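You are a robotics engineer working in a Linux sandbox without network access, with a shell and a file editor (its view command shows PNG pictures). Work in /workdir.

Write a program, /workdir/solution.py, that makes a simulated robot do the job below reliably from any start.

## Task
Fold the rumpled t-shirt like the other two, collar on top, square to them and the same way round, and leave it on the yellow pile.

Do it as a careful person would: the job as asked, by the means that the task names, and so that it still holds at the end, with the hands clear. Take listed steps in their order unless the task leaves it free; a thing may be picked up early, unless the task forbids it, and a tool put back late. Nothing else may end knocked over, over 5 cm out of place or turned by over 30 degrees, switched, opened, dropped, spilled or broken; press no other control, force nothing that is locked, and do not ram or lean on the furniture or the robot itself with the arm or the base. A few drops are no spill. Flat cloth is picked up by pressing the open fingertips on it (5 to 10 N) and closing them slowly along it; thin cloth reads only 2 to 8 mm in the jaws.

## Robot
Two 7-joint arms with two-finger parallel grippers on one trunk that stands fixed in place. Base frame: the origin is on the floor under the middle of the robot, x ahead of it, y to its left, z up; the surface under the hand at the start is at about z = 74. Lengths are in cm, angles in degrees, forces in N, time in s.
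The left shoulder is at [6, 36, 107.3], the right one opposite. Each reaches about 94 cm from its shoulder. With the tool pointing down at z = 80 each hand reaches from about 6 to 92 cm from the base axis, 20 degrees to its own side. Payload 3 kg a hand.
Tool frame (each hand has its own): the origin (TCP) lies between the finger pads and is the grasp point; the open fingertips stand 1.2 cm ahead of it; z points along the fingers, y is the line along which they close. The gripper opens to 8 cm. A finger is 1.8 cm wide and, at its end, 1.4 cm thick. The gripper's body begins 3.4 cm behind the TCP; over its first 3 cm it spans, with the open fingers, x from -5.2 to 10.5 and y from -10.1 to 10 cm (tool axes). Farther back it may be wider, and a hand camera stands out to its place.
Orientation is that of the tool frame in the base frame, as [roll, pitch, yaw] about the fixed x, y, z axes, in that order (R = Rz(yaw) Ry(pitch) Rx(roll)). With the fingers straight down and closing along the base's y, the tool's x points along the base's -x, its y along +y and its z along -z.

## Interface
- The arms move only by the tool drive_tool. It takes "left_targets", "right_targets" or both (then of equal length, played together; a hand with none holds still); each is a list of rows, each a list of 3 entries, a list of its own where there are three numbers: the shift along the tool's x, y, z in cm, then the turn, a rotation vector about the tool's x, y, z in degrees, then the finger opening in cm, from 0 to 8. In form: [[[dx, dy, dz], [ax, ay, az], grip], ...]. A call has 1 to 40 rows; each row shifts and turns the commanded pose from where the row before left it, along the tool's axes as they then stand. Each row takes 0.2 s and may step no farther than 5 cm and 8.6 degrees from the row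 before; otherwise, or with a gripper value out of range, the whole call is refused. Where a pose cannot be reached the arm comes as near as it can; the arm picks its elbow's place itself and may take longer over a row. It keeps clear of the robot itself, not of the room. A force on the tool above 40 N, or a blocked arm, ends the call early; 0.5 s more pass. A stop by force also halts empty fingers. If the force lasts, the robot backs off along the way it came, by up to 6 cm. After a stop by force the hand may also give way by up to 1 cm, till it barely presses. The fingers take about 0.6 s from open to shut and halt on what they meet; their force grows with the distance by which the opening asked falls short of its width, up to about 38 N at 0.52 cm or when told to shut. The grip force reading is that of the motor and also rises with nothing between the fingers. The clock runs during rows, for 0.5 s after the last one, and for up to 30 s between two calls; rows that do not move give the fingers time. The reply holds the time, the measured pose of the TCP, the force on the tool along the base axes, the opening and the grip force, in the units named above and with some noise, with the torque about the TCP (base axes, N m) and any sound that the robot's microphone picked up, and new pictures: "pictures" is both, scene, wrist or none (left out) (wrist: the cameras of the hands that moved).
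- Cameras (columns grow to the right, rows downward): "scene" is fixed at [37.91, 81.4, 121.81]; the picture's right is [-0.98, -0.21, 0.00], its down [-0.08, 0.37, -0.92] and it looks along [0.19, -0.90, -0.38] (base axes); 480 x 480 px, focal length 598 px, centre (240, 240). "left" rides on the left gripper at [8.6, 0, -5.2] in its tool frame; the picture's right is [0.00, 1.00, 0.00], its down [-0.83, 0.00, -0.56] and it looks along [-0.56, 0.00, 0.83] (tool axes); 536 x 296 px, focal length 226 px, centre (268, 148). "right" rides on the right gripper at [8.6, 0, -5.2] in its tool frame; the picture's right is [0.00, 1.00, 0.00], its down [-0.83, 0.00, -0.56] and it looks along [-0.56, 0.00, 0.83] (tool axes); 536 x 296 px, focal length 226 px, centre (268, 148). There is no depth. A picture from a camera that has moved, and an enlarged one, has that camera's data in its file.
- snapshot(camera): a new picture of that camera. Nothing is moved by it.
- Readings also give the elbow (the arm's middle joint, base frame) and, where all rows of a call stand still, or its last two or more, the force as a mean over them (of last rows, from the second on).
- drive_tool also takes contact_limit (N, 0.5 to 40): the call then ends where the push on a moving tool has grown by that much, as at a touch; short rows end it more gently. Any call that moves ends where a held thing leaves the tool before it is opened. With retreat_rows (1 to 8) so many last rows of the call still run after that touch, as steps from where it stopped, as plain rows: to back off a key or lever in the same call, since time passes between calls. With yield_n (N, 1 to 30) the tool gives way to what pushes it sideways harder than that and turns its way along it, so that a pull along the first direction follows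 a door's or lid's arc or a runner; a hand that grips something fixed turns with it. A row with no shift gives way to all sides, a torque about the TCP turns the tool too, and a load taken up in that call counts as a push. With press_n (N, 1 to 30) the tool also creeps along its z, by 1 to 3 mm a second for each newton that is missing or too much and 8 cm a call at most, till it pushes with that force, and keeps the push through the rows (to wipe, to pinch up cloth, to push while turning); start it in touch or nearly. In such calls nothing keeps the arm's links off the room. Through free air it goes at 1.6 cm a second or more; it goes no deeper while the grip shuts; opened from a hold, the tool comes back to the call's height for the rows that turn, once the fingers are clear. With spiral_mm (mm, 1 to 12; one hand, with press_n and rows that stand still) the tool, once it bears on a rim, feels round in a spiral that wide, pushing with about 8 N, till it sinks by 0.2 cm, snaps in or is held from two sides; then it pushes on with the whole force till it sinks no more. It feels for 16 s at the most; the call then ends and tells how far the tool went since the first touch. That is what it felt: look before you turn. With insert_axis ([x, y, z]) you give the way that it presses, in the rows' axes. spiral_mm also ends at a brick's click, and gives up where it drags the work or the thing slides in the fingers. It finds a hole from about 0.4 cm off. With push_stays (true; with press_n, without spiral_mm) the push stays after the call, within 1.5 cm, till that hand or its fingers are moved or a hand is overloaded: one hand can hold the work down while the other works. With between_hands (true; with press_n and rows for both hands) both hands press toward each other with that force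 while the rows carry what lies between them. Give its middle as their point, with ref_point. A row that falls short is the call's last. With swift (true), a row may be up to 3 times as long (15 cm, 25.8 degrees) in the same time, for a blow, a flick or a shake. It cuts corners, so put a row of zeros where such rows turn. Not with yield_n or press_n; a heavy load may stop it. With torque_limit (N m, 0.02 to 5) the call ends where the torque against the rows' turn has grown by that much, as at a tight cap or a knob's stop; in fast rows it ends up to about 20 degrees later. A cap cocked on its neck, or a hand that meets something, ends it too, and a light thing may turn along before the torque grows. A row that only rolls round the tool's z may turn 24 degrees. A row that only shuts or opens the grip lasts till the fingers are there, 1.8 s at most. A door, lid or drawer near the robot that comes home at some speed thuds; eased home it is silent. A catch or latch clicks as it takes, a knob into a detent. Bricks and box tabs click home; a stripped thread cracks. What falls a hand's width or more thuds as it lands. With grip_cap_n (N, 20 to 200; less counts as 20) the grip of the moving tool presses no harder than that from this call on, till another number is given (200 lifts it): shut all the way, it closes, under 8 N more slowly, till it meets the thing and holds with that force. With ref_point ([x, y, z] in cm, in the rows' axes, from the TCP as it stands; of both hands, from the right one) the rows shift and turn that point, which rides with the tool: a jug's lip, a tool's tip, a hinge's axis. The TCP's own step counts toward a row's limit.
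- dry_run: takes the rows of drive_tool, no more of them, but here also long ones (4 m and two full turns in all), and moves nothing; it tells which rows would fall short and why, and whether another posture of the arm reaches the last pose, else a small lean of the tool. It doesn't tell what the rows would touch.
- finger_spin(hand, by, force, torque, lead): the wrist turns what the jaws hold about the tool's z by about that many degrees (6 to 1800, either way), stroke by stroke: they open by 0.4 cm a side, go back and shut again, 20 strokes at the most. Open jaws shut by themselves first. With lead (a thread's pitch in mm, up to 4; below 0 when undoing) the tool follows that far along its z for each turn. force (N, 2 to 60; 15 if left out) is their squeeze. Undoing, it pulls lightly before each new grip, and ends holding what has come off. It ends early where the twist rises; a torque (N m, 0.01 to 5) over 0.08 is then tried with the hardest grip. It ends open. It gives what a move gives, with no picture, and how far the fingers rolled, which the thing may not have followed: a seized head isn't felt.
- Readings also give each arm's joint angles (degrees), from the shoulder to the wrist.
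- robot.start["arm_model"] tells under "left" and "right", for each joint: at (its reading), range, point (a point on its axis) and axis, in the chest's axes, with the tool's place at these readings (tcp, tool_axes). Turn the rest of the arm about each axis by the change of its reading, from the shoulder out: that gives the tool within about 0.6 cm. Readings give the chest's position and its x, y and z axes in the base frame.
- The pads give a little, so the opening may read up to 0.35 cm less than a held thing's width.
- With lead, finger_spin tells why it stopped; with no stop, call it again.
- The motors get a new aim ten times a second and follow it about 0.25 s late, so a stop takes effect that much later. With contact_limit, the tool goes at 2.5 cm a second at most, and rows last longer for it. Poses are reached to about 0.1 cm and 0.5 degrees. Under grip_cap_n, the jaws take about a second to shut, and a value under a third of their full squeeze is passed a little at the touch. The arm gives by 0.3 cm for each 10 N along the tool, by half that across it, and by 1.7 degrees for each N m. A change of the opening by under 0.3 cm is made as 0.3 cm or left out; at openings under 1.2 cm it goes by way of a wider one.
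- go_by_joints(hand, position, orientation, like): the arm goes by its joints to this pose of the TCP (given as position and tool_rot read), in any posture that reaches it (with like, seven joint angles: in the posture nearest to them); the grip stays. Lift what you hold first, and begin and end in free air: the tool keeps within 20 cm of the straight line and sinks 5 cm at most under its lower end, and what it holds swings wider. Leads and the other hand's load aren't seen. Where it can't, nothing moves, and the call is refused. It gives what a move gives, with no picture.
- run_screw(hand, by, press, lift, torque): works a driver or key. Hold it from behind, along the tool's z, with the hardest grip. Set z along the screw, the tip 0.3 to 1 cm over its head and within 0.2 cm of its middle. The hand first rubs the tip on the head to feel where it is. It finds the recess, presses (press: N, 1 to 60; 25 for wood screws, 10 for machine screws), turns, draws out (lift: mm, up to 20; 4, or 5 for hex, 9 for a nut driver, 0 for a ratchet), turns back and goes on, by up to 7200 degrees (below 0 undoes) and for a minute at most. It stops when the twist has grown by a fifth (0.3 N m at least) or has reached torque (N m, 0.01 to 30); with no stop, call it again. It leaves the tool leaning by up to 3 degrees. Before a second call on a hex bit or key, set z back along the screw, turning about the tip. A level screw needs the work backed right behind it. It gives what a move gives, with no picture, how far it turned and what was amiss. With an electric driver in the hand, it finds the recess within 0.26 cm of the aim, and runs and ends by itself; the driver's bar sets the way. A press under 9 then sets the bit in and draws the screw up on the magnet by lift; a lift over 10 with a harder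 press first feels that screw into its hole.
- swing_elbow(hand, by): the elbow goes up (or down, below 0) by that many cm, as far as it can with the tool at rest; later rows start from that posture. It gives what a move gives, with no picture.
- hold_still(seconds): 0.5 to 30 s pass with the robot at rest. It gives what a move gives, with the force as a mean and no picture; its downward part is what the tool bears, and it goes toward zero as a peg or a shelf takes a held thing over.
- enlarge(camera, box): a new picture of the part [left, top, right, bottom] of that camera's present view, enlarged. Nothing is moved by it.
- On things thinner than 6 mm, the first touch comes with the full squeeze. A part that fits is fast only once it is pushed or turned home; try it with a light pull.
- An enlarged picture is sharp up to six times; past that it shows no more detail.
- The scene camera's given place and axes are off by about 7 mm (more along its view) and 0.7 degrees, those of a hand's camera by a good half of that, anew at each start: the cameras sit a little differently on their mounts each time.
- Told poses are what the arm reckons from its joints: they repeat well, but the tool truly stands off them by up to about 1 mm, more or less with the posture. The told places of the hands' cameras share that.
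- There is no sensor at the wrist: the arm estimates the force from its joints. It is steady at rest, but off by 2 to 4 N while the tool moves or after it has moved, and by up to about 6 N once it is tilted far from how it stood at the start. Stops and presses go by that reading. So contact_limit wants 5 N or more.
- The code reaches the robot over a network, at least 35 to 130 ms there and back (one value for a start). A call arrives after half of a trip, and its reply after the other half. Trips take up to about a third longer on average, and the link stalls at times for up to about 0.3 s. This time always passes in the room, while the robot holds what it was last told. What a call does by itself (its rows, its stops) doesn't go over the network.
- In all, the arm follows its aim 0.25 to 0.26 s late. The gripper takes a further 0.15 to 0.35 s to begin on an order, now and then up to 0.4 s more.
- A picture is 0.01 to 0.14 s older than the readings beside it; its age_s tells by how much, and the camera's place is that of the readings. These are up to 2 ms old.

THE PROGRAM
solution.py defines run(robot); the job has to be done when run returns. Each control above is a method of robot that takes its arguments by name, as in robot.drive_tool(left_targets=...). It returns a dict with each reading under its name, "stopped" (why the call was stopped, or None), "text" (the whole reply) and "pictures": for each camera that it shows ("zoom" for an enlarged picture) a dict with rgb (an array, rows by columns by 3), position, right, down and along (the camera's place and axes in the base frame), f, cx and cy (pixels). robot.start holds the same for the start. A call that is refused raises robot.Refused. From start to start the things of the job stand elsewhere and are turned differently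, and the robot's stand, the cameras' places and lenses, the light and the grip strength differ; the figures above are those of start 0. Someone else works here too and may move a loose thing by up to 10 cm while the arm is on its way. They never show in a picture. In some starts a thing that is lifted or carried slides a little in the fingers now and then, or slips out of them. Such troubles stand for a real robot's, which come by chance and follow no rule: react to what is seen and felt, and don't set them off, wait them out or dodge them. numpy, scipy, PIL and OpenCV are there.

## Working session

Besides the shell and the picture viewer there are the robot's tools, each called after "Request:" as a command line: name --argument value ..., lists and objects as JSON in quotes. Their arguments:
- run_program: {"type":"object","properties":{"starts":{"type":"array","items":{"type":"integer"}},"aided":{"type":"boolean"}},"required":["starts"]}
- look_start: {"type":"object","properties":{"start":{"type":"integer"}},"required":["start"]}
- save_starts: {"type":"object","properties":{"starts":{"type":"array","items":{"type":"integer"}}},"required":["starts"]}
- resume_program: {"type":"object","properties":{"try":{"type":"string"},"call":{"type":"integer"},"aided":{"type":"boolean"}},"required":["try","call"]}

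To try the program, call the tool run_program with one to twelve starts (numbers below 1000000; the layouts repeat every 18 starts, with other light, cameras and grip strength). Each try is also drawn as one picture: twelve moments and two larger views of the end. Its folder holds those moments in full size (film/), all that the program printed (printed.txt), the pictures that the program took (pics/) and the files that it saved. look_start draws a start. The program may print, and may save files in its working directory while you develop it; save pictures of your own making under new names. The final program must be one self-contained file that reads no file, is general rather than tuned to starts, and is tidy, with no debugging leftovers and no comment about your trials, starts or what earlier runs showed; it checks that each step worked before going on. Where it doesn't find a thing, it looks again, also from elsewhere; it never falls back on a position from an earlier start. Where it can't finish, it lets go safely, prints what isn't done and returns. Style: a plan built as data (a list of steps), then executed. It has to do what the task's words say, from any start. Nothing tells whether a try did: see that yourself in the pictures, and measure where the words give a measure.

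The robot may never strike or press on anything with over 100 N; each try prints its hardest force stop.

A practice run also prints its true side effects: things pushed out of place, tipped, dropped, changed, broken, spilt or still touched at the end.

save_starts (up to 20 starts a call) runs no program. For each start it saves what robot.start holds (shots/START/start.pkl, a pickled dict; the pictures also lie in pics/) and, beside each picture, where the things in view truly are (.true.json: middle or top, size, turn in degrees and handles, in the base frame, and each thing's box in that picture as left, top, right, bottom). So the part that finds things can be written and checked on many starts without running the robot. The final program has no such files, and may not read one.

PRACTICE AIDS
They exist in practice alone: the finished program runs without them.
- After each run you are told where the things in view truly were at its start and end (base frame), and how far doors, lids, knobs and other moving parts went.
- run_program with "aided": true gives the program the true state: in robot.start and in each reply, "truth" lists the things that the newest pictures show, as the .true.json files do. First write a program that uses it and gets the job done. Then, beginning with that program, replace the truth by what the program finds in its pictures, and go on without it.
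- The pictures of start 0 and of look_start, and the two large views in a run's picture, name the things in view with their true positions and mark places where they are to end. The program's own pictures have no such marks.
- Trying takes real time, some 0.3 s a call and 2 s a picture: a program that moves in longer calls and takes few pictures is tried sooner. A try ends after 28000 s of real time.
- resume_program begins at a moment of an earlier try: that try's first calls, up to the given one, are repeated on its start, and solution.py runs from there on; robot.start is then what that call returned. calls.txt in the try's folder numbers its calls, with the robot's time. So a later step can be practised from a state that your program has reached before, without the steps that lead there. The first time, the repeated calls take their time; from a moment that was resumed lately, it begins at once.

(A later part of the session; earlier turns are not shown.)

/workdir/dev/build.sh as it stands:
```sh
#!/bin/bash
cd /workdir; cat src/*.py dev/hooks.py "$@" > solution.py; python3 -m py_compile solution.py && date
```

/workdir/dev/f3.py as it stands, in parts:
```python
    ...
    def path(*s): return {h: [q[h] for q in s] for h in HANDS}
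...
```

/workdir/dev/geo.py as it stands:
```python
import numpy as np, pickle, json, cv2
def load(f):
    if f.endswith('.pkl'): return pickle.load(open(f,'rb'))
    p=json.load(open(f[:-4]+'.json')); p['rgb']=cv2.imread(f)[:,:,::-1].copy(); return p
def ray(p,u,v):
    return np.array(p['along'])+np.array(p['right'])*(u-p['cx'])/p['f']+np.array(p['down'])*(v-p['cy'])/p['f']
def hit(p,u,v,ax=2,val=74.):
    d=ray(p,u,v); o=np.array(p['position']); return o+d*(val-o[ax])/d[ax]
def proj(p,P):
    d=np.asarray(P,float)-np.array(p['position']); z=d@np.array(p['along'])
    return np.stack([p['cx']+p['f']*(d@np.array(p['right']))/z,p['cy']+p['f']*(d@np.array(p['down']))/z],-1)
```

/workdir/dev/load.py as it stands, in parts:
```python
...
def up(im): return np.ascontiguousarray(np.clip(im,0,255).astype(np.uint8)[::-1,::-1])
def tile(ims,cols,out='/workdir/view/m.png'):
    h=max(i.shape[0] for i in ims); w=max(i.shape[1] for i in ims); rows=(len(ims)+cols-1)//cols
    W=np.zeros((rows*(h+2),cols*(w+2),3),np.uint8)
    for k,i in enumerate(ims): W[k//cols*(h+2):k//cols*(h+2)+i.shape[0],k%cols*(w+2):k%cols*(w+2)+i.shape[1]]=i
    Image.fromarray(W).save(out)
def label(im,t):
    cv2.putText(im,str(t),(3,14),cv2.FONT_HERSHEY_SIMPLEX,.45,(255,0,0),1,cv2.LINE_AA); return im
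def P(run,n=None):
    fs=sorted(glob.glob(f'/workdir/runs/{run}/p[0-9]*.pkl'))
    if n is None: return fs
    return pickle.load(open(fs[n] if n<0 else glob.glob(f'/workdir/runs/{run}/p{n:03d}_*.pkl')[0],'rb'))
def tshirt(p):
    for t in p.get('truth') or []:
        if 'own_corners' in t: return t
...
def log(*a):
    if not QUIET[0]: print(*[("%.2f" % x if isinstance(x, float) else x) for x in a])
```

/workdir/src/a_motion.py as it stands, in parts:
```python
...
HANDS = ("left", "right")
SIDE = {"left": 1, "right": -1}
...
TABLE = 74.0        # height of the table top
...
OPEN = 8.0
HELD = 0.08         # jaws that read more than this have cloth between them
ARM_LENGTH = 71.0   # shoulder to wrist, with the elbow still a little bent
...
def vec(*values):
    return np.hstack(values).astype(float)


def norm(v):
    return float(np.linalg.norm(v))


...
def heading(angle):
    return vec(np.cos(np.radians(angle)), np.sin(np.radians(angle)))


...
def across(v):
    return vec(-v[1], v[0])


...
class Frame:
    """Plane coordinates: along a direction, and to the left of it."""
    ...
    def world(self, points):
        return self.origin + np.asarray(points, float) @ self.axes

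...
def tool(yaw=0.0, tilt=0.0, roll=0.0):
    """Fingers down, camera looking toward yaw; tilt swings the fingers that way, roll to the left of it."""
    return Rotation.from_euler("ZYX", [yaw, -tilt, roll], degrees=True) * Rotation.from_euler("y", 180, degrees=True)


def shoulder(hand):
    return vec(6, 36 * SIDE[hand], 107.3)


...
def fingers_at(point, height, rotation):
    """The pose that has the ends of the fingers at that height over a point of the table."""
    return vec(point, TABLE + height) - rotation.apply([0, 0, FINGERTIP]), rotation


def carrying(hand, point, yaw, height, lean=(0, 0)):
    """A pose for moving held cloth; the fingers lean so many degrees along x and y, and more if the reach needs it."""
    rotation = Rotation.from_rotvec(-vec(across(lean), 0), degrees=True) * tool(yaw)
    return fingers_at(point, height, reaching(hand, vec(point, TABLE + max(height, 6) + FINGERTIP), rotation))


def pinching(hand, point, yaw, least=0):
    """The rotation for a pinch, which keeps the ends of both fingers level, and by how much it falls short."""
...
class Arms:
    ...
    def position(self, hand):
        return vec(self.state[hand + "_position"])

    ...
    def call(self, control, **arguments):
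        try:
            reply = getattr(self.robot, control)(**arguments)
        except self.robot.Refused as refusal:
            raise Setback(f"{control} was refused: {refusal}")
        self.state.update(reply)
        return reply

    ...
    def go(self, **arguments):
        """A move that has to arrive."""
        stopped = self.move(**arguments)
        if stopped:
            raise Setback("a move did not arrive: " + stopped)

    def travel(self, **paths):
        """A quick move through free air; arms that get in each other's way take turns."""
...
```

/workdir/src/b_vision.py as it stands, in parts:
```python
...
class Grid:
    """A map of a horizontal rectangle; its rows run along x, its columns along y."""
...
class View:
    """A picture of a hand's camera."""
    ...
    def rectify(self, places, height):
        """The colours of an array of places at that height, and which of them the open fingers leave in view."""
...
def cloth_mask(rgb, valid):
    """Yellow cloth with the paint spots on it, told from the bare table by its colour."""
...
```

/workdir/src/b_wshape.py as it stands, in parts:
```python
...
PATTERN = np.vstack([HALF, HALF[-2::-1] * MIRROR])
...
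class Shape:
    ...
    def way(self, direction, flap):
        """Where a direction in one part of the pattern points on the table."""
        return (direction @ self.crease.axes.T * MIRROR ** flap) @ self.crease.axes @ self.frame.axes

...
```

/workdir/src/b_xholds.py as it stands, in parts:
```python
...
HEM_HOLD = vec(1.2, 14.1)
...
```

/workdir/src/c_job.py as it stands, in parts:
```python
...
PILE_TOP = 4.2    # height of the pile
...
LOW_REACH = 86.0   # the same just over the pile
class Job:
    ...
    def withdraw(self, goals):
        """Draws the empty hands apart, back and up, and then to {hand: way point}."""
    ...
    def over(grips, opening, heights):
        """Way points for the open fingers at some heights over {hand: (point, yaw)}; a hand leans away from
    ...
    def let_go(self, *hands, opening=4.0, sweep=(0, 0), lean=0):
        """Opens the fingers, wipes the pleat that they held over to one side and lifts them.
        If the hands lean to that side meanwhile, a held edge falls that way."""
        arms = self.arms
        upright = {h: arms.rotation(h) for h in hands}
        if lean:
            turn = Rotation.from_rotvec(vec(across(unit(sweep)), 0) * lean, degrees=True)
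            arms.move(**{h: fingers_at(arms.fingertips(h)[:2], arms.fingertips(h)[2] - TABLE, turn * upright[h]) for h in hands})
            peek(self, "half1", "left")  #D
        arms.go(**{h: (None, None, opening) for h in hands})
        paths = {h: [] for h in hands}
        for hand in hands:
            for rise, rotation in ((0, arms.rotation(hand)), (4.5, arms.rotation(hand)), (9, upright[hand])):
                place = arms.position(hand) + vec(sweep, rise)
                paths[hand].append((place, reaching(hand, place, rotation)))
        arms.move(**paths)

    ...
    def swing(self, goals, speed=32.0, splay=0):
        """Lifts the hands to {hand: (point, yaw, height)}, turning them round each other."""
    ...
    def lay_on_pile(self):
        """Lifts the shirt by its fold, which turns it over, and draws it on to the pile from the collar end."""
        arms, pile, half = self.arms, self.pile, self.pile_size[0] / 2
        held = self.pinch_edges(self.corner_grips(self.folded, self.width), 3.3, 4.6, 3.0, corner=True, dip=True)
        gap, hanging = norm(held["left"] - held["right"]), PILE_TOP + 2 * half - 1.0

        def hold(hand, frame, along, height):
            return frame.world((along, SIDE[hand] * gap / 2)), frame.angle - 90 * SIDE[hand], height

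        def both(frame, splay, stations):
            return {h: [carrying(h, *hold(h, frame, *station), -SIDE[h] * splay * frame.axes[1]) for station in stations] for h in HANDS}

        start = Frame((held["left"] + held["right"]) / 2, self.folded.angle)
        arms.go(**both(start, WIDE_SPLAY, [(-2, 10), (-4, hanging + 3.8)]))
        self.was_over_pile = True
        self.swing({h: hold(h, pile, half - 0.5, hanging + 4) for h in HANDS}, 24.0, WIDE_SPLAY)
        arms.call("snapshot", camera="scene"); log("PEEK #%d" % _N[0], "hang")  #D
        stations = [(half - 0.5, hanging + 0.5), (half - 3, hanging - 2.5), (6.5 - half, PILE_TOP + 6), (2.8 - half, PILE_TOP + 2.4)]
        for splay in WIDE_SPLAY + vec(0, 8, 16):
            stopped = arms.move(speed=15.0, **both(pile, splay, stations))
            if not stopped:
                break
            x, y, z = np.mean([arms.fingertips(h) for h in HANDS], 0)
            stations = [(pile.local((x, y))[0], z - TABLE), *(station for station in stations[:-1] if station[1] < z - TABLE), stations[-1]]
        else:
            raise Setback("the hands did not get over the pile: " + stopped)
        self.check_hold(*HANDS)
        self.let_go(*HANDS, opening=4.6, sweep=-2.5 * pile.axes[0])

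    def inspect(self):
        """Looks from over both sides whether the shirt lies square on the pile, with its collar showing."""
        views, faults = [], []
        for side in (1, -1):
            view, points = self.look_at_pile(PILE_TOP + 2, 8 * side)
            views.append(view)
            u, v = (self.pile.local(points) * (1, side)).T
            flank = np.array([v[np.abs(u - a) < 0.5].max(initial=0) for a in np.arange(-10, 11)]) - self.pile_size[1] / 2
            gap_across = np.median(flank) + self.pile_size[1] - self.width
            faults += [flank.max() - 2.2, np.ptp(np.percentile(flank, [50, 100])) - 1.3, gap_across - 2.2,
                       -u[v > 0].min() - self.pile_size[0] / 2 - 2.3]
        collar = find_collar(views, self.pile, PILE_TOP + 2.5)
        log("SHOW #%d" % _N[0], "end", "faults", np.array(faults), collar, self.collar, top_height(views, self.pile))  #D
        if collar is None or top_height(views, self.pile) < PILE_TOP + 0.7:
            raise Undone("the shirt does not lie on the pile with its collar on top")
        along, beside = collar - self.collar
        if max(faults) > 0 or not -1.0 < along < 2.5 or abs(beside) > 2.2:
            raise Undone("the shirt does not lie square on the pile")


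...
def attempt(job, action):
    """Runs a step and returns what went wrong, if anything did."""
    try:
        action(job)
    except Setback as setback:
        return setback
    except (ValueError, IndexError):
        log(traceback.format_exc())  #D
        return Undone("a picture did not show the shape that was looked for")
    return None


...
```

View /workdir/view/m.png

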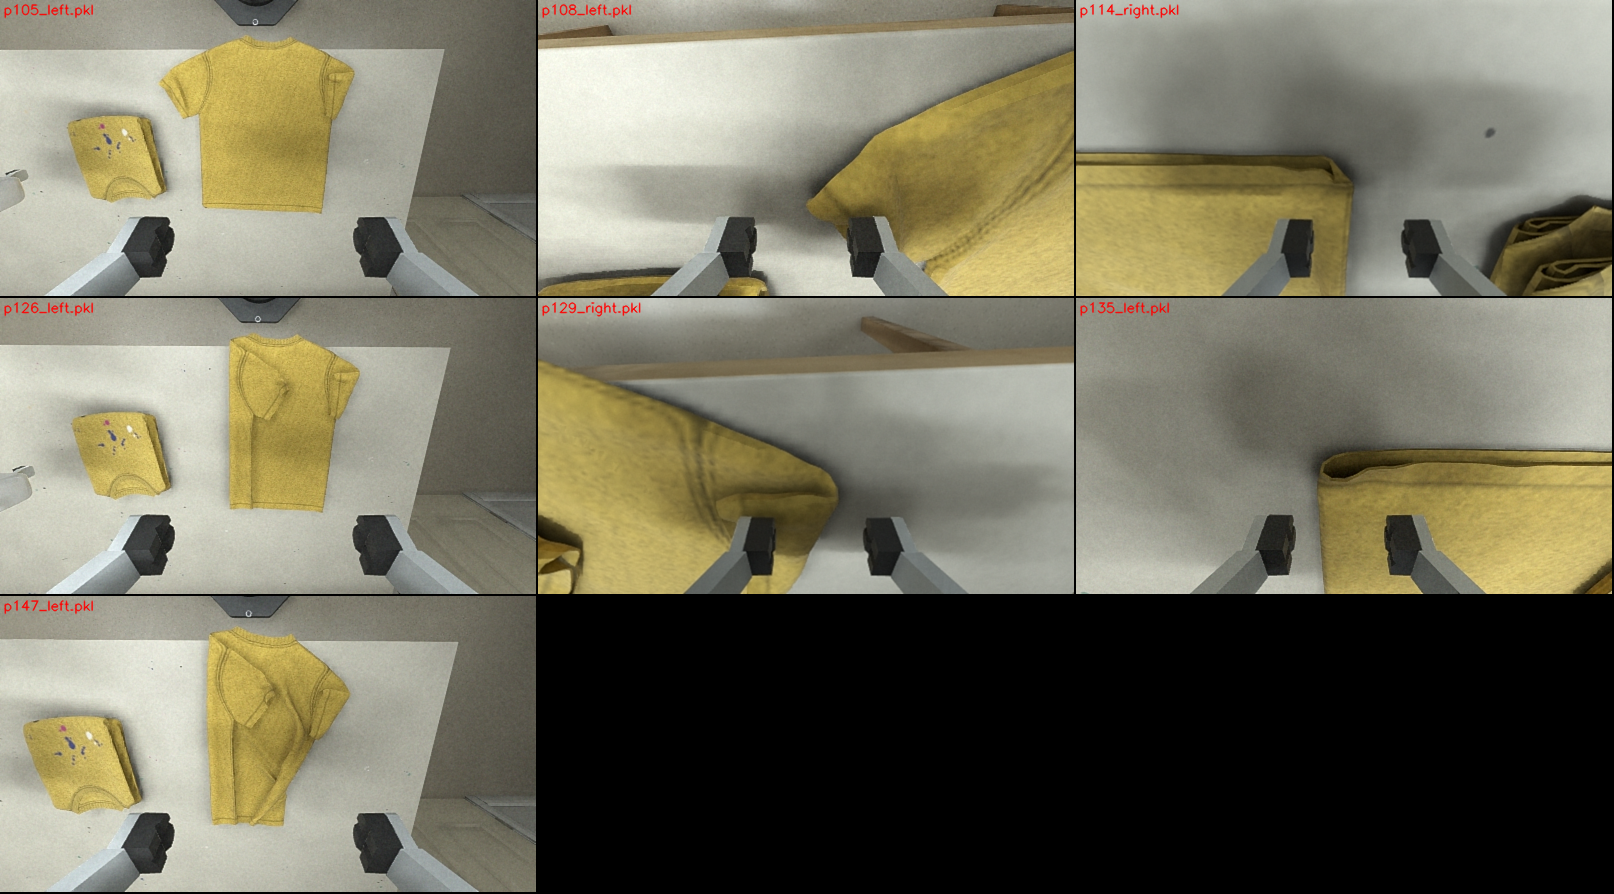

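```bash
cd /workdir && cat runs/03[4-9]_*/log.txt | grep "^   hold" | grep -oE "w[0-9.]+ g[0-9.-]+" | awk '{w=substr($1,2); g=substr($2,2); if (w<0.27) {k=sprintf("%.2f",w); n[k]++; if (g>1.5) f[k]++}} END {for (k in n) print k, n[k], f[k]+0}' | sort -n; grep -E "^   hold.* w0\.(0|1)[0-9]? g" runs/03[4-9]_*/log.txt | cut -c6-170 | head -40
```

```text
0.00 6 4
0.09 1 1
0.10 3 0
0.12 1 1
0.13 2 2
0.16 3 3
0.17 9 9
0.18 19 19
0.19 41 41
0.20 52 52
0.21 25 25
0.22 128 128
0.23 90 90
0.24 110 110
0.25 83 83
0.26 189 189
034_start43/log.txt:   hold #18 t 27.60 l [49.15, 38.49, 85.82] Fz0.9 w0.28 g32.3 r [53.45, 8.35, 76.83] Fz-0.9 w0.19 g38.0
034_start43/log.txt:   hold #100 t 181.10 l [48.97, 38.57, 94.21] Fz-0.1 w0.31 g36.1 r [45.93, 6.28, 76.76] Fz0.4 w0.19 g37.2
034_start43/log.txt:   hold #121 t 221.10 l [59.51, 44.28, 76.82] Fz-0.7 w0.19 g38.7 r [51.6, 15.69, 76.77] Fz0.2 w0.31 g7.1
034_start43/log.txt:   hold #122 t 222.50 l [59.52, 44.28, 76.81] Fz-1.0 w0.19 g38.1 r [51.61, 15.7, 76.77] Fz0.1 w0.25 g38.2
034_start43/log.txt:   hold #123 t 226.60 l [26.28, 31.14, 125.44] Fz2.8 w0.19 g37.6 r [25.99, -0.72, 117.67] Fz0.0 w0.25 g38.9
034_start43/log.txt:   hold #124 t 231.10 l [74.6, 31.21, 76.68] Fz-1.3 w0.19 g37.6 r [66.99, -0.76, 76.75] Fz0.0 w0.25 g38.1
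034_start49/log.txt:   hold #18 t 21.50 l [67.03, 31.09, 77.68] Fz-0.9 w0.19 g38.1 r [61.06, -39.98, 95.01] Fz0.2 w7.99 g0.0
034_start49/log.txt:   hold #20 t 25.10 l [49.39, 6.08, 127.04] Fz-0.8 w0.16 g38.8 r [49.4, -37.94, 97.98] Fz1.2 w7.99 g0.1
034_start49/log.txt:   hold #22 t 28.10 l [53.67, 28.94, 87.78] Fz0.3 w0.16 g38.1 r [53.38, -7.98, 93.95] Fz-0.1 w7.99 g0.0
034_start49/log.txt:   hold #26 t 33.90 l [53.65, 28.97, 87.77] Fz0.5 w0.16 g37.7 r [57.76, 0.61, 76.74] Fz0.5 w0.38 g11.9
034_start50/log.txt:   hold #12 t 20.00 l [45.93, 17.61, 127.11] Fz-0.8 w0.19 g39.5 r [42.01, -26.53, 98.03] Fz0.9 w8.0 g0.1
034_start50/log.txt:   hold #14 t 23.20 l [45.91, 40.6, 87.64] Fz-0.5 w0.19 g38.9 r [45.89, 3.44, 94.0] Fz0.3 w8.0 g0.0
034_start50/log.txt:   hold #18 t 29.90 l [45.95, 40.64, 87.55] Fz0.8 w0.19 g39.4 r [47.13, 11.81, 76.9] Fz-1.0 w0.53 g39.2
034_start51/log.txt:   hold #114 t 194.40 l [82.34, 11.22, 77.04] Fz0.1 w0.24 g16.8 r [79.89, -3.73, 77.09] Fz-1.8 w0.17 g10.7
034_start51/log.txt:   hold #115 t 199.30 l [46.61, 11.15, 77.97] Fz-0.1 w0.24 g16.6 r [48.8, -3.5, 77.89] Fz-0.8 w0.17 g10.2
034_start52/log.txt:   hold #31 t 51.50 l [40.0, 23.82, 109.2] Fz-0.8 w0.51 g14.9 r [39.98, -23.89, 109.21] Fz-1.4 w0.0 g17.4
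035_start55/log.txt:   hold #13 t 18.00 l [46.21, 14.68, 127.13] Fz-2.1 w0.17 g27.0 r [42.01, -29.47, 97.99] Fz1.8 w8.01 g0.0
035_start55/log.txt:   hold #15 t 21.80 l [45.98, 37.33, 87.99] Fz1.4 w0.17 g27.2 r [46.03, 0.56, 93.95] Fz2.1 w8.01 g0.0
035_start55/log.txt:   hold #19 t 28.20 l [45.98, 37.35, 88.01] Fz-0.8 w0.17 g27.2 r [49.48, 8.73, 76.88] Fz-0.2 w0.38 g6.4
035_start55/log.txt:   hold #20 t 29.60 l [45.98, 37.35, 88.01] Fz-0.8 w0.17 g27.1 r [49.49, 8.74, 76.88] Fz0.0 w0.32 g27.3
035_start55/log.txt:   hold #92 t 149.40 l [56.98, 72.17, 92.01] Fz-1.0 w3.95 g0.1 r [41.76, 34.94, 77.01] Fz0.4 w0.17 g8.8
035_start55/log.txt:   hold #98 t 159.40 l [73.01, 26.04, 76.85] Fz-0.1 w0.28 g12.7 r [41.45, 22.3, 83.34] Fz1.4 w0.17 g8.7
035_start55/log.txt:   hold #99 t 161.70 l [73.13, 16.21, 76.67] Fz-1.4 w0.28 g13.0 r [40.88, 10.27, 76.69] Fz0.2 w0.17 g9.6
035_start57/log.txt:   hold #18 t 30.60 l [46.04, 28.96, 83.07] Fz0.5 w0.36 g29.2 r [48.51, 11.32, 76.82] Fz-0.5 w0.0 g22.1
035_start57/log.txt:   hold #30 t 48.90 l [36.61, 12.13, 76.79] Fz1.4 w0.0 g22.4 r [60.79, -40.08, 94.85] Fz-0.5 w7.99 g0.0
035_start60/log.txt:   hold #20 t 31.60 l [45.92, 40.37, 87.31] Fz-2.5 w0.27 g32.6 r [48.0, 10.3, 76.85] Fz-0.7 w0.19 g31.7
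035_start60/log.txt:   hold #24 t 38.20 l [41.97, 49.29, 97.88] Fz-0.9 w7.99 g0.0 r [46.09, 5.25, 127.03] Fz-0.9 w0.19 g32.3
035_start60/log.txt:   hold #26 t 41.60 l [46.04, 19.47, 94.02] Fz-1.0 w7.99 g0.0 r [46.04, -17.6, 99.43] Fz-1.2 w0.19 g31.8
035_start60/log.txt:   hold #30 t 47.70 l [54.09, 14.17, 76.88] Fz-1.4 w0.44 g32.0 r [46.03, -17.61, 99.43] Fz-0.4 w0.19 g32.0
035_start60/log.txt:   hold #31 t 50.50 l [39.71, 44.89, 108.93] Fz-1.8 w0.42 g32.1 r [40.0, -2.54, 109.25] Fz-1.0 w0.19 g32.0
035_start60/log.txt:   hold #32 t 53.30 l [66.54, 44.53, 77.0] Fz-0.9 w0.42 g31.9 r [66.33, -2.28, 76.8] Fz0.6 w0.19 g31.5
036_start111/log.txt:   hold #76 t 147.70 l [75.46, -6.34, 77.11] Fz0.6 w0.27 g6.6 r [70.1, -35.98, 76.76] Fz0.2 w0.09 g37.9
036_start111/log.txt:   hold #77 t 149.90 l [75.46, -6.21, 77.15] Fz-0.5 w0.18 g39.2 r [70.12, -35.98, 76.77] Fz-0.2 w0.12 g39.2
036_start75/log.txt:   hold #91 t 148.00 l [54.14, -6.39, 76.97] Fz-1.5 w0.0 g0.1 r [48.2, -37.26, 98.45] Fz-0.8 w0.36 g27.5
036_start89/log.txt:   hold #19 t 30.20 l [58.22, 28.98, 86.87] Fz-0.3 w0.35 g9.4 r [62.66, -0.6, 76.77] Fz-1.4 w0.19 g30.4
036_start89/log.txt:   hold #23 t 36.60 l [54.24, 37.99, 97.95] Fz1.0 w7.97 g0.0 r [54.16, -5.99, 126.96] Fz0.1 w0.19 g31.0
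036_start89/log.txt:   hold #25 t 39.30 l [58.21, 8.01, 94.06] Fz0.4 w7.97 g0.0 r [58.29, -28.94, 98.28] Fz0.5 w0.19 g30.9
036_start89/log.txt:   hold #29 t 45.10 l [50.03, -0.5, 76.72] Fz-0.8 w0.38 g26.9 r [58.31, -28.98, 98.26] Fz-0.6 w0.19 g31.4
037_start122/log.txt:   hold #18 t 29.00 l [46.03, 39.33, 86.74] Fz-0.5 w0.29 g26.8 r [49.9, 10.71, 77.11] Fz-1.8 w0.19 g36.5
037_start122/log.txt:   hold #22 t 36.20 l [41.87, 48.5, 97.91] Fz1.3 w7.97 g0.1 r [46.08, 4.3, 127.0] Fz-0.4 w0.19 g36.6
```

```bash
cd /workdir && cat > dev/t18.py <<'EOF'
# height maps of the finals by stereo
exec(open('/workdir/dev/load.py').read()); QUIET[0]=1; ims=[]
for run in sys.argv[1:]:
  for d in sorted(glob.glob(f'/workdir/runs/{run}_*'),key=lambda d:int(d.split('start')[1])):
    r=os.path.basename(d); L=open(d+'/log.txt').read()
    for m in re.finditer(r'STEP check how it lies.*?PILE #(\d+).*?PILE #(\d+)',L,re.S):
        pl=re.findall(r'^pile \[(.*?)\] (\S+) \[(.*?)\]',L[:m.start()],re.M)[-1]; pile=Frame([float(x) for x in pl[0].split()],float(pl[1])); size=vec([float(x) for x in pl[2].split()])
        ps=[P(r,int(n)) for n in m.groups()]; vs=[View(p) for p in ps]; G=Grid((-15,-13),(15,13),.1); zs=np.arange(3,11,.1)
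        def hp(im): g=np.log(im[...,:2].mean(2)+8); return cv2.GaussianBlur(g,(0,0),.8)-cv2.GaussianBlur(g,(0,0),4)
        best=None
        for dx in (-.3,-.15,0,.15,.3):
            C=[]
            for z in zs:
                a,b=(hp(v.rectify(pile.world(G.xy)+vec(dx*k,0),TABLE+z)[0]) for k,v in enumerate(vs)); f=lambda x:cv2.GaussianBlur(x,(0,0),7)
                C.append(f(a*b)/np.sqrt(f(a*a)*f(b*b)+1e-10))
            C=np.array(C); s=C.max(0)[50:-50,50:-50].mean()
            if best is None or s>best[0]: best=s,C
        C=best[1]; H=ndimage.median_filter(zs[C.argmax(0)],9)-4.2; t=tshirt(ps[1])
        rgb,seen=vs[0].rectify(pile.world(G.xy),TABLE+6.5); mask=ndimage.binary_erosion(cloth_mask(rgb,seen),iterations=8)
        H+= (t['top_z']-78.2)-np.percentile(H[mask&(C.max(0)>.4)],98)
        im=cv2.applyColorMap(np.uint8(np.clip(H/5,0,1)*255),cv2.COLORMAP_JET)[...,::-1]*mask[...,None]
        print(r,'top %.1f'%(t['top_z']-78.2),np.percentile(H[mask],[5,25,50,75,95]))
        ims.append(label(up(np.hstack([im,np.clip(rgb,0,255)])),r[4:]+' %.1f'%(t['top_z']-78.2)))
tile(ims,3)
EOF
python3 dev/t18.py 039
```

```text
039_start168 top 4.5 [1.6 2.3 3.  3.6 4.3]
039_start169 top 3.9 [0.6 2.4 3.  3.4 3.8]
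039_start169 top 4.3 [1.4 2.4 3.  3.7 4.3]
039_start170 top 4.4 [1.6 2.6 3.1 3.6 4.3]
039_start173 top 4.1 [-0.   1.9  2.4  2.8  3.9]
039_start176 top 5.2 [2.5 3.7 4.  4.6 5.1]
039_start177 top 4.1 [1.  2.1 2.9 3.5 4. ]
039_start179 top 4.1 [0.7 2.7 3.  3.5 4. ]
039_start180 top 4.1 [1.8 2.5 2.9 3.5 4. ]
039_start181 top 3.7 [1.  2.1 2.7 3.1 3.6]
039_start194 top 4.3 [1.5 2.5 3.1 3.7 4.2]
039_start195 top 3.9 [1.7 2.3 2.7 3.2 3.9]
```

View /workdir/view/m.png

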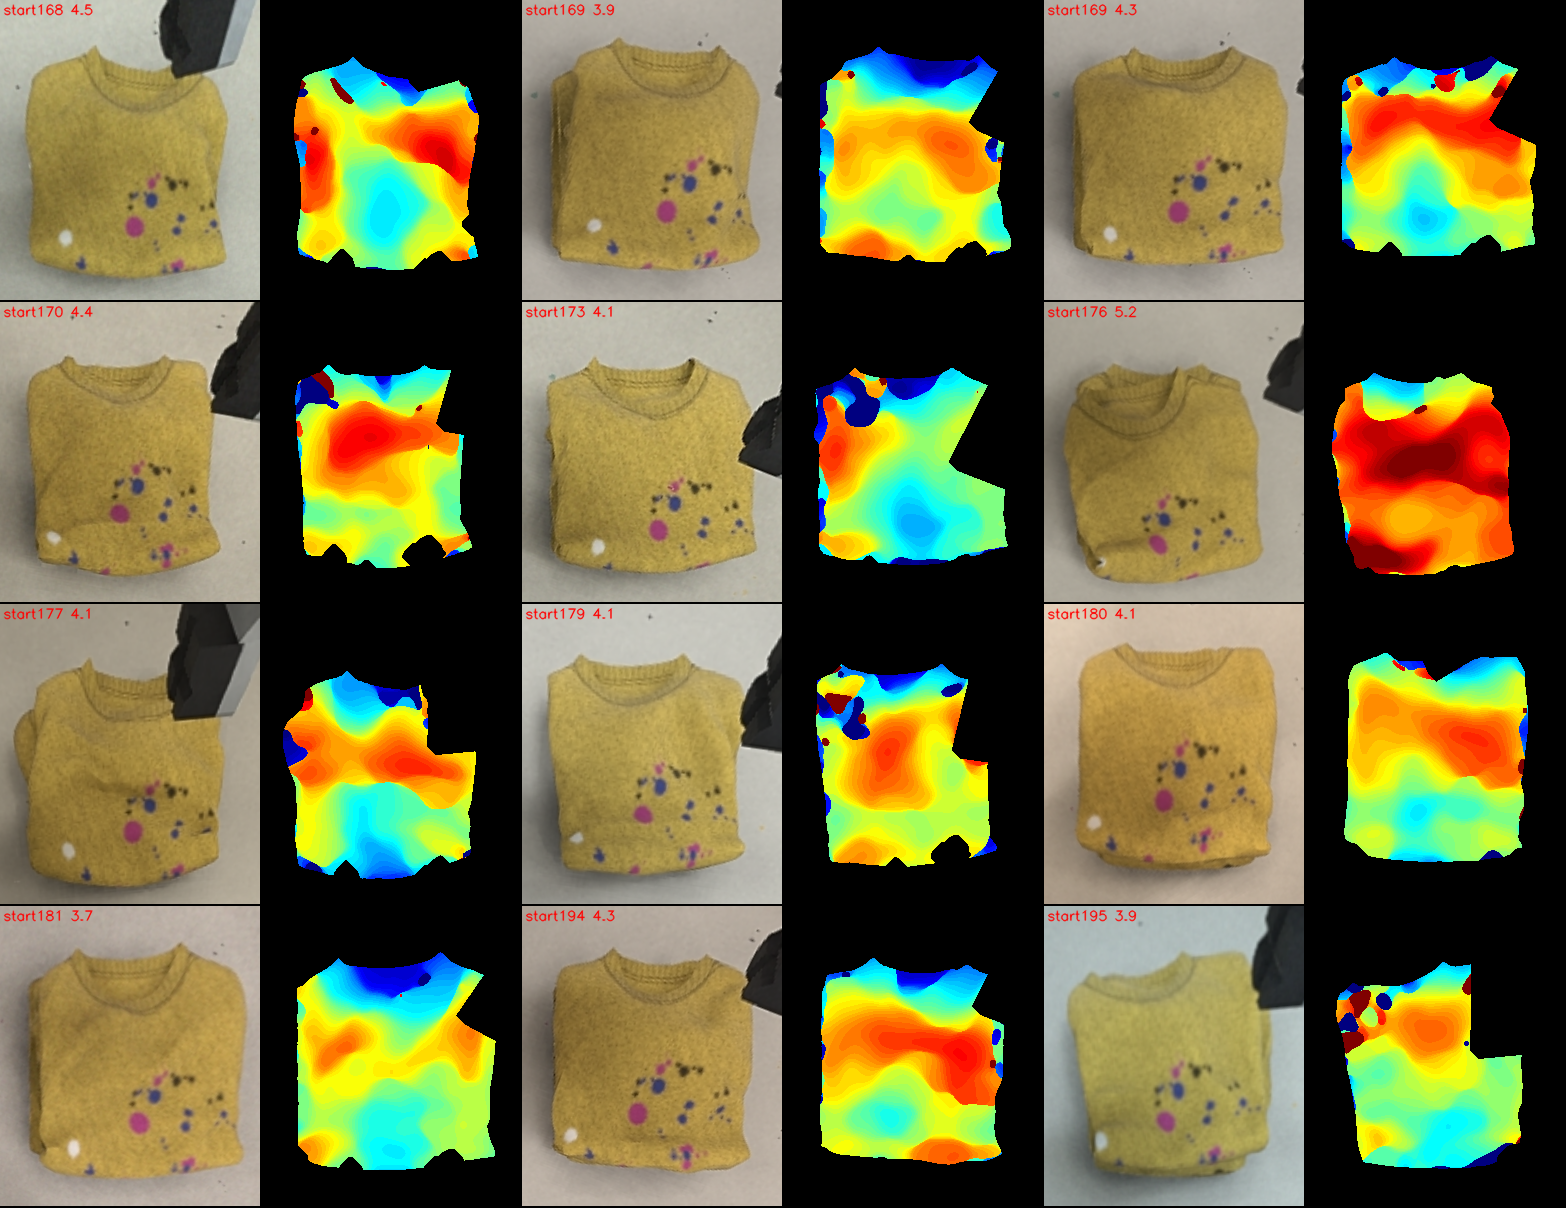

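```bash
cd /workdir && python3 - <<'EOF'
def edit(p,*pairs):
    s=open(p).read()
    for a,b in pairs:
        assert s.count(a)==1,(s.count(a),a)
        s=s.replace(a,b)
    open(p,'w').write(s)
edit('src/a_motion.py',("HELD = 0.08 ","HELD = 0.14 "))
edit('src/c_job.py',
('''        """Opens the fingers, wipes the pleat that they held over to one side and lifts them.
        If the hands lean to that side meanwhile, a held edge falls that way."""''',
'''        """Opens the fingers, wipes the pleat that they held over to one side, if the reach allows it, and lifts them.
        If the hands lean to that side meanwhile, a held edge falls that way."""'''),
('''            for rise, rotation in ((0, arms.rotation(hand)), (4.5, arms.rotation(hand)), (9, upright[hand])):
                place = arms.position(hand) + vec(sweep, rise)
''','''            before, after = (norm(arms.position(hand)[:2] + shift - shoulder(hand)[:2]) for shift in (0, vec(sweep)))
            wipe = sweep if after < max(before, LOW_REACH - 1) else (0, 0)
            for rise, rotation in ((0, arms.rotation(hand)), (4.5, arms.rotation(hand)), (9, upright[hand])):
                place = arms.position(hand) + vec(wipe, rise)
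'''),
("(2.8 - half, PILE_TOP + 2.4)","(3.3 - half, PILE_TOP + 2.4)"),
("not -1.0 < along < 2.5","not -1.5 < along < 2.5"),
('''        arms.call("snapshot", camera="scene"); log(''','''        arms.call("hold_still", seconds=1.0)
        arms.call("snapshot", camera="scene"); log('''),
("except (ValueError, IndexError):","except (ValueError, IndexError, cv2.error):"),
)
EOF
cat > dev/e22.py <<'EOF'

def run(robot):
    job = Job(robot); arms = job.arms
    job.free = (-20, 40); job.near = 45
    for splay in (0, 15):
      for mid, turn, gap, yend in (((64.3, 22.5), -91, 27.5, 4), ((65.2, -8.1), -84.4, 24, 4), ((62, 5), -90, 28, 4), ((65, 8), 86, 26, 4), ((62, -10), 92, 28, 4), ((60, 20), -95, 28, 15), ((60, 0), 95, 28, 15)):
        try:
            job.withdraw({h: (vec(50, 30 * SIDE[h], TABLE + 40), tool(0, -16), OPEN) for h in HANDS})
            grips = {h: (vec(mid) + heading(turn + 90) * gap / 2 * SIDE[h], turn - 90 * SIDE[h]) for h in HANDS}
            log("TRY", splay, mid, turn, gap)
            arms.travel(**job.over(grips, 2.0, vec(20, 12, 6.5)))
            log("  at holds")
            job.swing({h: (vec(34, yend + 14.9 * SIDE[h]), -90 * SIDE[h], 43.5) for h in HANDS}, splay=splay)
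            log("ok", arms.state["left_joint angles"], arms.state["right_joint angles"])
        except Setback as s:
            log("fail", s)
EOF
dev/build.sh dev/e22.py
```

```text
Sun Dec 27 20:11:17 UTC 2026
```

Request:
run_program --starts '[165]' --aided true

```text
start 165: the program ran to its end; ended at 176 s after 63 calls; force stops 0; side effects: none; picture: runs/040_start165/film.png
truly, at the start (base frame, cm): yellow pile top [57.1, -65.8, 78.0], turned -65.0 degrees; yellow t-shirt middle [67.7, -5.4, 76.2], its own corners (two of the hem, then the upper outer ends) [[72.1, -2.0, 74.3], [67.4, -6.1, 74.2], [63.2, -0.1, 74.1], [74.5, -15.7, 74.1]], the middle of its top edge [64.0, -9.8, 74.2], 22% lying open; yellow pile middle [56.9, -66.5, 77.1], turned -63.0 degrees; folded yellow t-shirt middle [57.5, -66.0, 75.0], turned -66.0 degrees
truly, at the end (base frame, cm): yellow pile top [57.1, -65.8, 78.0], turned -65.0 degrees; yellow t-shirt middle [67.7, -5.4, 76.2], its own corners (two of the hem, then the upper outer ends) [[72.1, -2.0, 74.3], [67.4, -6.1, 74.2], [63.2, -0.1, 74.1], [74.5, -15.7, 74.1]], the middle of its top edge [64.0, -9.8, 74.2], 22% lying open
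```

```bash
cd /workdir && grep -v "^   hold" runs/040_start165/log.txt | grep -v "arm can: row 1'" | cut -c1-200
```

```text
TRY 0 (64.3, 22.5) -91 27.50
  at holds
ok [18.6, -42.5, 9.1, 139.3, 6.4, 82.8, -65.5] [25.2, -34.7, 12.8, 134.1, 7.5, 79.5, -55.6]
TRY 0 (65.2, -8.1) -84.40 24
  at holds
ok [20.6, -42.4, 7.7, 139.2, 5.4, 83.1, -64.3] [26.1, -33.8, 12.1, 133.2, 6.8, 80.1, -54.9]
TRY 0 (62, 5) -90 28
  at holds
ok [27.9, -42.3, 2.4, 139.7, 1.8, 82.6, -60.6] [32.9, -33.6, 6.8, 133.7, 3.9, 79.6, -52.0]
TRY 0 (65, 8) 86 26
  at holds
ok [18.6, -42.8, 9.2, 139.7, 6.2, 82.9, -65.1] [23.9, -34.3, 14.0, 133.2, 8.1, 80.5, -55.8]
TRY 0 (62, -10) 92 28
  at holds
ok [13.5, -43.7, 12.6, 140.0, 9.2, 83.0, -68.3] [17.8, -35.7, 18.6, 133.9, 10.8, 80.4, -58.6]
TRY 0 (60, 20) -95 28
  at holds
ok [2.9, -50.8, 6.2, 144.4, 4.7, 86.1, -83.7] [16.1, -22.3, 30.4, 121.3, 11.3, 78.5, -47.9]
TRY 0 (60, 0) 95 28
  at holds
ok [3.2, -51.0, 6.2, 144.3, 4.8, 86.4, -83.2] [26.9, -20.8, 21.8, 122.1, 7.6, 77.3, -44.3]
TRY 15 (64.3, 22.5) -91 27.50
  at holds
ok [3.1, -49.2, 13.8, 144.4, 25.4, 81.3, -81.0] [35.9, -40.1, 0.1, 141.3, 13.0, 70.3, -57.4]
TRY 15 (65.2, -8.1) -84.40 24
  at holds
ok [2.6, -48.5, 14.2, 143.8, 25.6, 81.7, -81.1] [38.8, -39.4, -2.7, 141.0, 11.1, 69.8, -56.5]
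TRY 15 (62, 5) -90 28
  at holds
ok [17.8, -47.7, 3.8, 145.0, 17.2, 77.6, -72.3] [45.3, -40.2, -7.3, 141.2, 7.6, 69.3, -52.6]
TRY 15 (65, 8) 86 26
  at holds
ok [26.0, -47.7, -2.0, 145.4, 12.3, 76.0, -68.0] [17.2, -41.3, 14.1, 140.6, 23.2, 73.4, -67.0]
TRY 15 (62, -10) 92 28
  at holds
ok [34.4, -48.0, -8.1, 145.3, 7.3, 75.2, -62.6] [16.8, -41.3, 14.5, 140.4, 23.4, 73.8, -67.0]
TRY 15 (60, 20) -95 28
  at holds
ok [-10.1, -52.3, 7.5, 145.8, 20.8, 87.9, -96.7] [28.3, -27.4, 16.7, 131.1, 20.0, 65.8, -52.8]
TRY 15 (60, 0) 95 28
  at holds
ok [14.7, -52.7, -8.8, 146.6, 8.0, 83.3, -81.7] [40.9, -26.2, 6.1, 131.4, 14.2, 64.3, -48.2]
```

```bash
cd /workdir && grep -B16 "SETBACK #87" runs/039_start195/log.txt | grep -E "^(lay|shape|fit)" | cut -c1-320; grep -h "would meet" runs/03[6-9]_*/log.txt | wc -l; grep -l "would meet" runs/03[6-9]_*/log.txt
```

```text
shape hem [64.1 25. ] 268 up False
fit 0.73 crease 99.12 9.83 angle -0.30
lay [-1.  0.] {'left': array([ 1. , 13.1]), 'right': array([  1.3, -13.8])} {'left': array([77.1, 23.5]), 'right': array([50.3, 24.1])} {'left': 178.00000000000003, 'right': -1.9999999999999953} turn -91.30 to [63.2 -8.7] 90
59
runs/036_start111/log.txt
runs/036_start85/log.txt
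runs/037_start123/log.txt
runs/037_start125/log.txt
runs/037_start147/log.txt
runs/038_start125/log.txt
runs/039_start195/log.txt
```

```bash
cd /workdir && cat > dev/e22.py <<'EOF'

def run(robot):
    job = Job(robot); arms = job.arms
    job.free = (-20, 40); job.near = 45
    for splay in (0, 15):
      for mid, turn, gap, x in (((63.7, 23.8), -91.3, 27, 63.2), ((63.7, 23.8), -91.3, 27, 58), ((52, 24), -92, 28, 48), ((63, 10), -90, 28, 63.2), ((60, 5), 28, 30, 63.2), ((78, 5), 0, 28, 63.2)):
        try:
            job.withdraw({h: (vec(50, 30 * SIDE[h], TABLE + 40), tool(0, -16), OPEN) for h in HANDS})
            grips = {h: (vec(mid) + heading(turn + 90) * gap / 2 * SIDE[h], turn - 90 * SIDE[h]) for h in HANDS}
            log("TRY", splay, mid, turn, gap, x)
            arms.travel(**job.over(grips, 2.0, vec(20, 12, 6.5)))
            log("  at holds")
            frame = Frame((x, -8.7), 90)
            place = lambda h, along: (frame.world((along, -14.5 * SIDE[h])), -90 - 90 * SIDE[h])
            job.swing({h: (*place(h, -5), 43.5) for h in HANDS}, splay=splay)
            log("  swung")
            arms.go(**{h: [carrying(h, *place(h, along), height) for along, height in ((-3, 38.5), (32.5, 8), (39.5, 7))] for h in HANDS})
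            log("ok", arms.state["left_joint angles"], arms.state["right_joint angles"])
        except Setback as s:
            log("fail", s, arms.position("left"), arms.position("right"))
EOF
dev/build.sh dev/e22.py
```

```text
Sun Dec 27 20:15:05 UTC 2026
```

Request:
run_program --starts '[165]' --aided true

```text
start 165: the program ran to its end; ended at 206 s after 65 calls; force stops 2, the hardest at 40 N; side effects: none; picture: runs/041_start165/film.png
truly, at the start (base frame, cm): yellow pile top [57.1, -65.8, 78.0], turned -65.0 degrees; yellow t-shirt middle [67.7, -5.4, 76.2], its own corners (two of the hem, then the upper outer ends) [[72.1, -2.0, 74.3], [67.4, -6.1, 74.2], [63.2, -0.1, 74.1], [74.5, -15.7, 74.1]], the middle of its top edge [64.0, -9.8, 74.2], 22% lying open; yellow pile middle [56.9, -66.5, 77.1], turned -63.0 degrees; folded yellow t-shirt middle [57.5, -66.0, 75.0], turned -66.0 degrees
truly, at the end (base frame, cm): yellow pile top [57.1, -65.8, 78.0], turned -65.0 degrees; yellow t-shirt middle [67.7, -5.4, 76.2], its own corners (two of the hem, then the upper outer ends) [[72.1, -2.0, 74.3], [67.4, -6.1, 74.2], [63.2, -0.1, 74.1], [74.5, -15.7, 74.2]], the middle of its top edge [64.0, -9.8, 74.2], 22% lying open; door lever middle [117.2, 26.2, 102.1], turned to -0.0 degrees (shut 0.0, open 40.0)
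truly, parts that move: door lever turns from 0 (shut) to 40 (open) degrees: -0 at the start, -0 to -0 on the way, -0 at the end
```

```bash
cd /workdir && grep -v "^   hold" runs/041_start165/log.txt | grep -v "arm can: row 1'" | cut -c1-200
```

```text
TRY 0 (63.7, 23.8) -91.30 27 63.20
  at holds
   !! #3 ['stopped in row 7 (left hand): the arm was blocked; the commanded pose is now the measured one']
fail a move did not arrive: stopped in row 7 (left hand): the arm was blocked; the commanded pose is now the measured one [ 77.2  10.6 105.3] [ 49.4  10.6 105.7]
TRY 0 (63.7, 23.8) -91.30 27 58
  at holds
   !! #8 ['stopped in row 8 (left hand): the arm was blocked; the commanded pose is now the measured one']
fail a move did not arrive: stopped in row 8 (left hand): the arm was blocked; the commanded pose is now the measured one [ 75.    8.8 106.8] [ 47.6   9.  107.3]
   !! #9 ['stopped in row 1 (left hand): the arm was blocked (hand on something outside); the commanded pose is now the measured one']
TRY 0 (52, 24) -92 28 48
  at holds
  swung
ok [-8.8, 27.2, 13.4, 123.4, -11.8, 30.6, -166.4] [49.4, 51.4, 23.8, 82.0, -23.6, 51.3, 80.0]
TRY 0 (63, 10) -90 28 63.20
  at holds
  swung
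ok [-31.5, 62.3, 49.7, 80.9, -50.6, 60.3, -151.9] [45.2, 69.7, 25.9, 48.0, -26.5, 66.7, 65.9]
TRY 0 (60, 5) 28 30 63.20
  at holds
  swung
ok [-28.7, 59.5, 45.0, 81.4, -45.8, 58.2, -153.5] [46.2, 69.1, 23.8, 48.2, -24.2, 66.2, 65.2]
TRY 0 (78, 5) 0 28 63.20
  at holds
   !! #33 ['stopped in row 7 (left hand): the arm was blocked; the commanded pose is now the measured one']
fail a move did not arrive: stopped in row 7 (left hand): the arm was blocked; the commanded pose is now the measured one [ 79.7  11.3 104.8] [ 66.2 -13.8 105.2]
TRY 15 (63.7, 23.8) -91.30 27 63.20
   !! #36 ['stopped in row 11 (right hand): the arm was blocked; the commanded pose is now the measured one']
   !! #37 ['stopped in row 1 (left hand): the arm was blocked (arm near the other arm); the commanded pose is now the measured one']
  at holds
   !! #40 ['stopped in row 7 (left hand): the force on the tool passed its limit at 40 N (the readings are from after the stop); the commanded pose is now the measured one']
fail a move did not arrive: stopped in row 7 (left hand): the force on the tool passed its limit at 40 N (the readings are from after the stop); the commanded pose is now the measured one [ 77.3  11. 
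TRY 15 (63.7, 23.8) -91.30 27 58
  at holds
   !! #43 ['stopped in row 7 (left hand): the force on the tool passed its limit at 40 N (the readings are from after the stop); the commanded pose is now the measured one']
fail a move did not arrive: stopped in row 7 (left hand): the force on the tool passed its limit at 40 N (the readings are from after the stop); the commanded pose is now the measured one [ 75.5  11.2
TRY 15 (52, 24) -92 28 48
  at holds
  swung
ok [-4.3, 26.9, 9.2, 123.0, -8.2, 30.6, -169.2] [56.1, 49.6, 14.7, 82.6, -14.7, 49.8, 75.4]
TRY 15 (63, 10) -90 28 63.20
  at holds
  swung
ok [-19.2, 53.7, 30.8, 82.1, -30.9, 52.5, -160.0] [52.8, 66.9, 9.5, 49.2, -10.0, 64.4, 60.5]
TRY 15 (60, 5) 28 30 63.20
  at holds
  swung
ok [-20.7, 54.7, 33.1, 81.3, -33.1, 54.3, -159.3] [48.0, 68.5, 19.6, 48.5, -20.3, 65.7, 64.0]
TRY 15 (78, 5) 0 28 63.20
  at holds
   !! #65 ['stopped in row 10 (left hand): the arm was blocked (hand on something outside); the commanded pose is now the measured one']
fail a move did not arrive: stopped in row 10 (left hand): the arm was blocked (hand on something outside); the commanded pose is now the measured one [ 80.8   6.4 109.7] [ 59.5 -14.7 110.7]
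```

```bash
cd /workdir && cat > dev/t19.py <<'EOF'
# replay every lay of the runs with ideal kinematics: how near does the top of a hand come to the shelf?
exec(open('/workdir/dev/load.py').read()); QUIET[0]=1
array=np.array
class A(Arms):
    def __init__(s,st): s.p=st; s.state={}; s.worst=(-99,); 
    def position(s,h): return s.p[h][0]
    def rotation(s,h): return s.p[h][1]
    def raise_elbows(s): pass
    def go(s,speed=0,spin=0,**paths):
        for h,pts in paths.items():
            for p,r in pts:
                t0=s.p[h][0]-s.p[h][1].apply([0,0,29]); t1=p-r.apply([0,0,29])
                for t in np.linspace(t0,t1,12): s.worst=max(s.worst,(round(min(t[0]-s.near-39,t[2]-134),1),h))
                s.p[h]=(p,r)
n=0; kinds={}
for d in sorted(glob.glob('/workdir/runs/03[4-9]_*')):
    if not os.path.exists(d+'/log.txt'): continue
    L=open(d+'/log.txt').read(); m=re.search(r'^survey (\S+)',L,re.M)
    if not m: continue
    near=float(m.group(1))
    for l in re.findall(r'^lay \[.*',L,re.M):
        up=vec([float(x) for x in re.search(r'\[(.*?)\]',l).group(1).split()]); pts,pl,yw=[eval(x) for x in re.findall(r'\{.*?\}',l)]
        o,ang=re.search(r'to \[(.*?)\] (\S+)',l).groups(); frame=Frame([float(x) for x in o.split()],float(ang)); turn=abs(frame.angle)>45
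        sideways=across(up)*np.sign((pts['left']-pts['right'])@across(up)); beside={h:pts[h]@sideways+1.5*SIDE[h] for h in HANDS}
        if up[0]<0: beside={h:14.9*SIDE[h] for h in HANDS}
        drops={h:(HEM_HOLD if up[0]<0 else pts[h])@up-(PATTERN@up).min()-1.6 for h in HANDS}; mirror=-1 if turn else 1
        j=Job.__new__(Job); j.near=near; j.check_hold=lambda *a:0
        j.arms=A({h:fingers_at(pl[h],1.5,pinching(h,pl[h],yw[h])[0]) for h in HANDS}); j.arms.near=near
        place=lambda h,a:(frame.world((a,mirror*beside[h])),-frame.angle-90*SIDE[h]); first=-5 if turn else max(-8,26-frame.origin[0])
        j.swing({h:(*place(h,first),drops[h]+4) for h in HANDS}); w1=j.arms.worst; j.arms.worst=(-99,)
        j.arms.go(**{h:[carrying(h,*place(h,a),z) for a,z in ((first+2,drops[h]-1),(drops[h]-7,5))] for h in HANDS})
        k=(tuple(up),turn); kinds[k]=kinds.get(k,0)+1
        if turn or max(w1[0],j.arms.worst[0])>-4: print(os.path.basename(d),near,up,'cross' if turn else '',pl['left'],pl['right'],w1,j.arms.worst)
print(kinds)
EOF
python3 dev/t19.py
```

```text
034_start44 40.8 [-1.  0.] cross [48.4 30.7] [47.6  4.7] (np.float64(-10.2), 'left') (np.float64(-9.9), 'left')
035_start58 40.0 [-1.  0.] cross [47.4 14.1] [50.5 -9.3] (np.float64(-12.9), 'left') (np.float64(-10.2), 'left')
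035_start71 45.2 [1. 0.] cross [72.7 25.8] [48.3 14.2] (np.float64(-8.2), 'left') (np.float64(-11.7), 'left')
036_start75 35.2 [-1.  0.] cross [41.8 -0.4] [ 44.6 -27.1] (np.float64(-10.1), 'left') (np.float64(-8.4), 'left')
036_start93 35.6 [-1.  0.] cross [43.6 -3.1] [ 43.2 -30.9] (np.float64(-10.7), 'left') (np.float64(-8.4), 'left')
037_start147 35.2 [-1.  0.] cross [43.8 -7.1] [ 43.2 -32.1] (np.float64(-9.2), 'right') (np.float64(-6.6), 'right')
039_start169 34.8 [-1.  0.] cross [40.  28.5] [42.2  0.7] (np.float64(-8.7), 'left') (np.float64(-6.1), 'left')
039_start171 40.4 [-1.  0.] cross [50.4 16.5] [ 51.6 -10.9] (np.float64(-13.0), 'left') (np.float64(-10.4), 'left')
039_start173 45.2 [-1.  0.] cross [50.8 17.1] [54.7 -9.5] (np.float64(-15.5), 'left') (np.float64(-11.9), 'left')
039_start194 24.8 [0. 1.]  [67.9 35.1] [40.3 23.8] (np.float64(-3.9), 'left') (np.float64(-13.8), 'left')
039_start195 45.2 [-1.  0.] cross [77.1 23.5] [50.3 24.1] (np.float64(-6.8), 'left') (np.float64(-12.2), 'left')
{((np.float64(1.0), np.float64(0.0)), False): 73, ((np.float64(-1.0), np.float64(0.0)), False): 92, ((np.float64(0.0), np.float64(-1.0)), False): 6, ((np.float64(-1.0), np.float64(0.0)), True): 9, ((np.float64(0.0), np.float64(1.0)), False): 11, ((np.float64(1.0), np.float64(0.0)), True): 1}
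```

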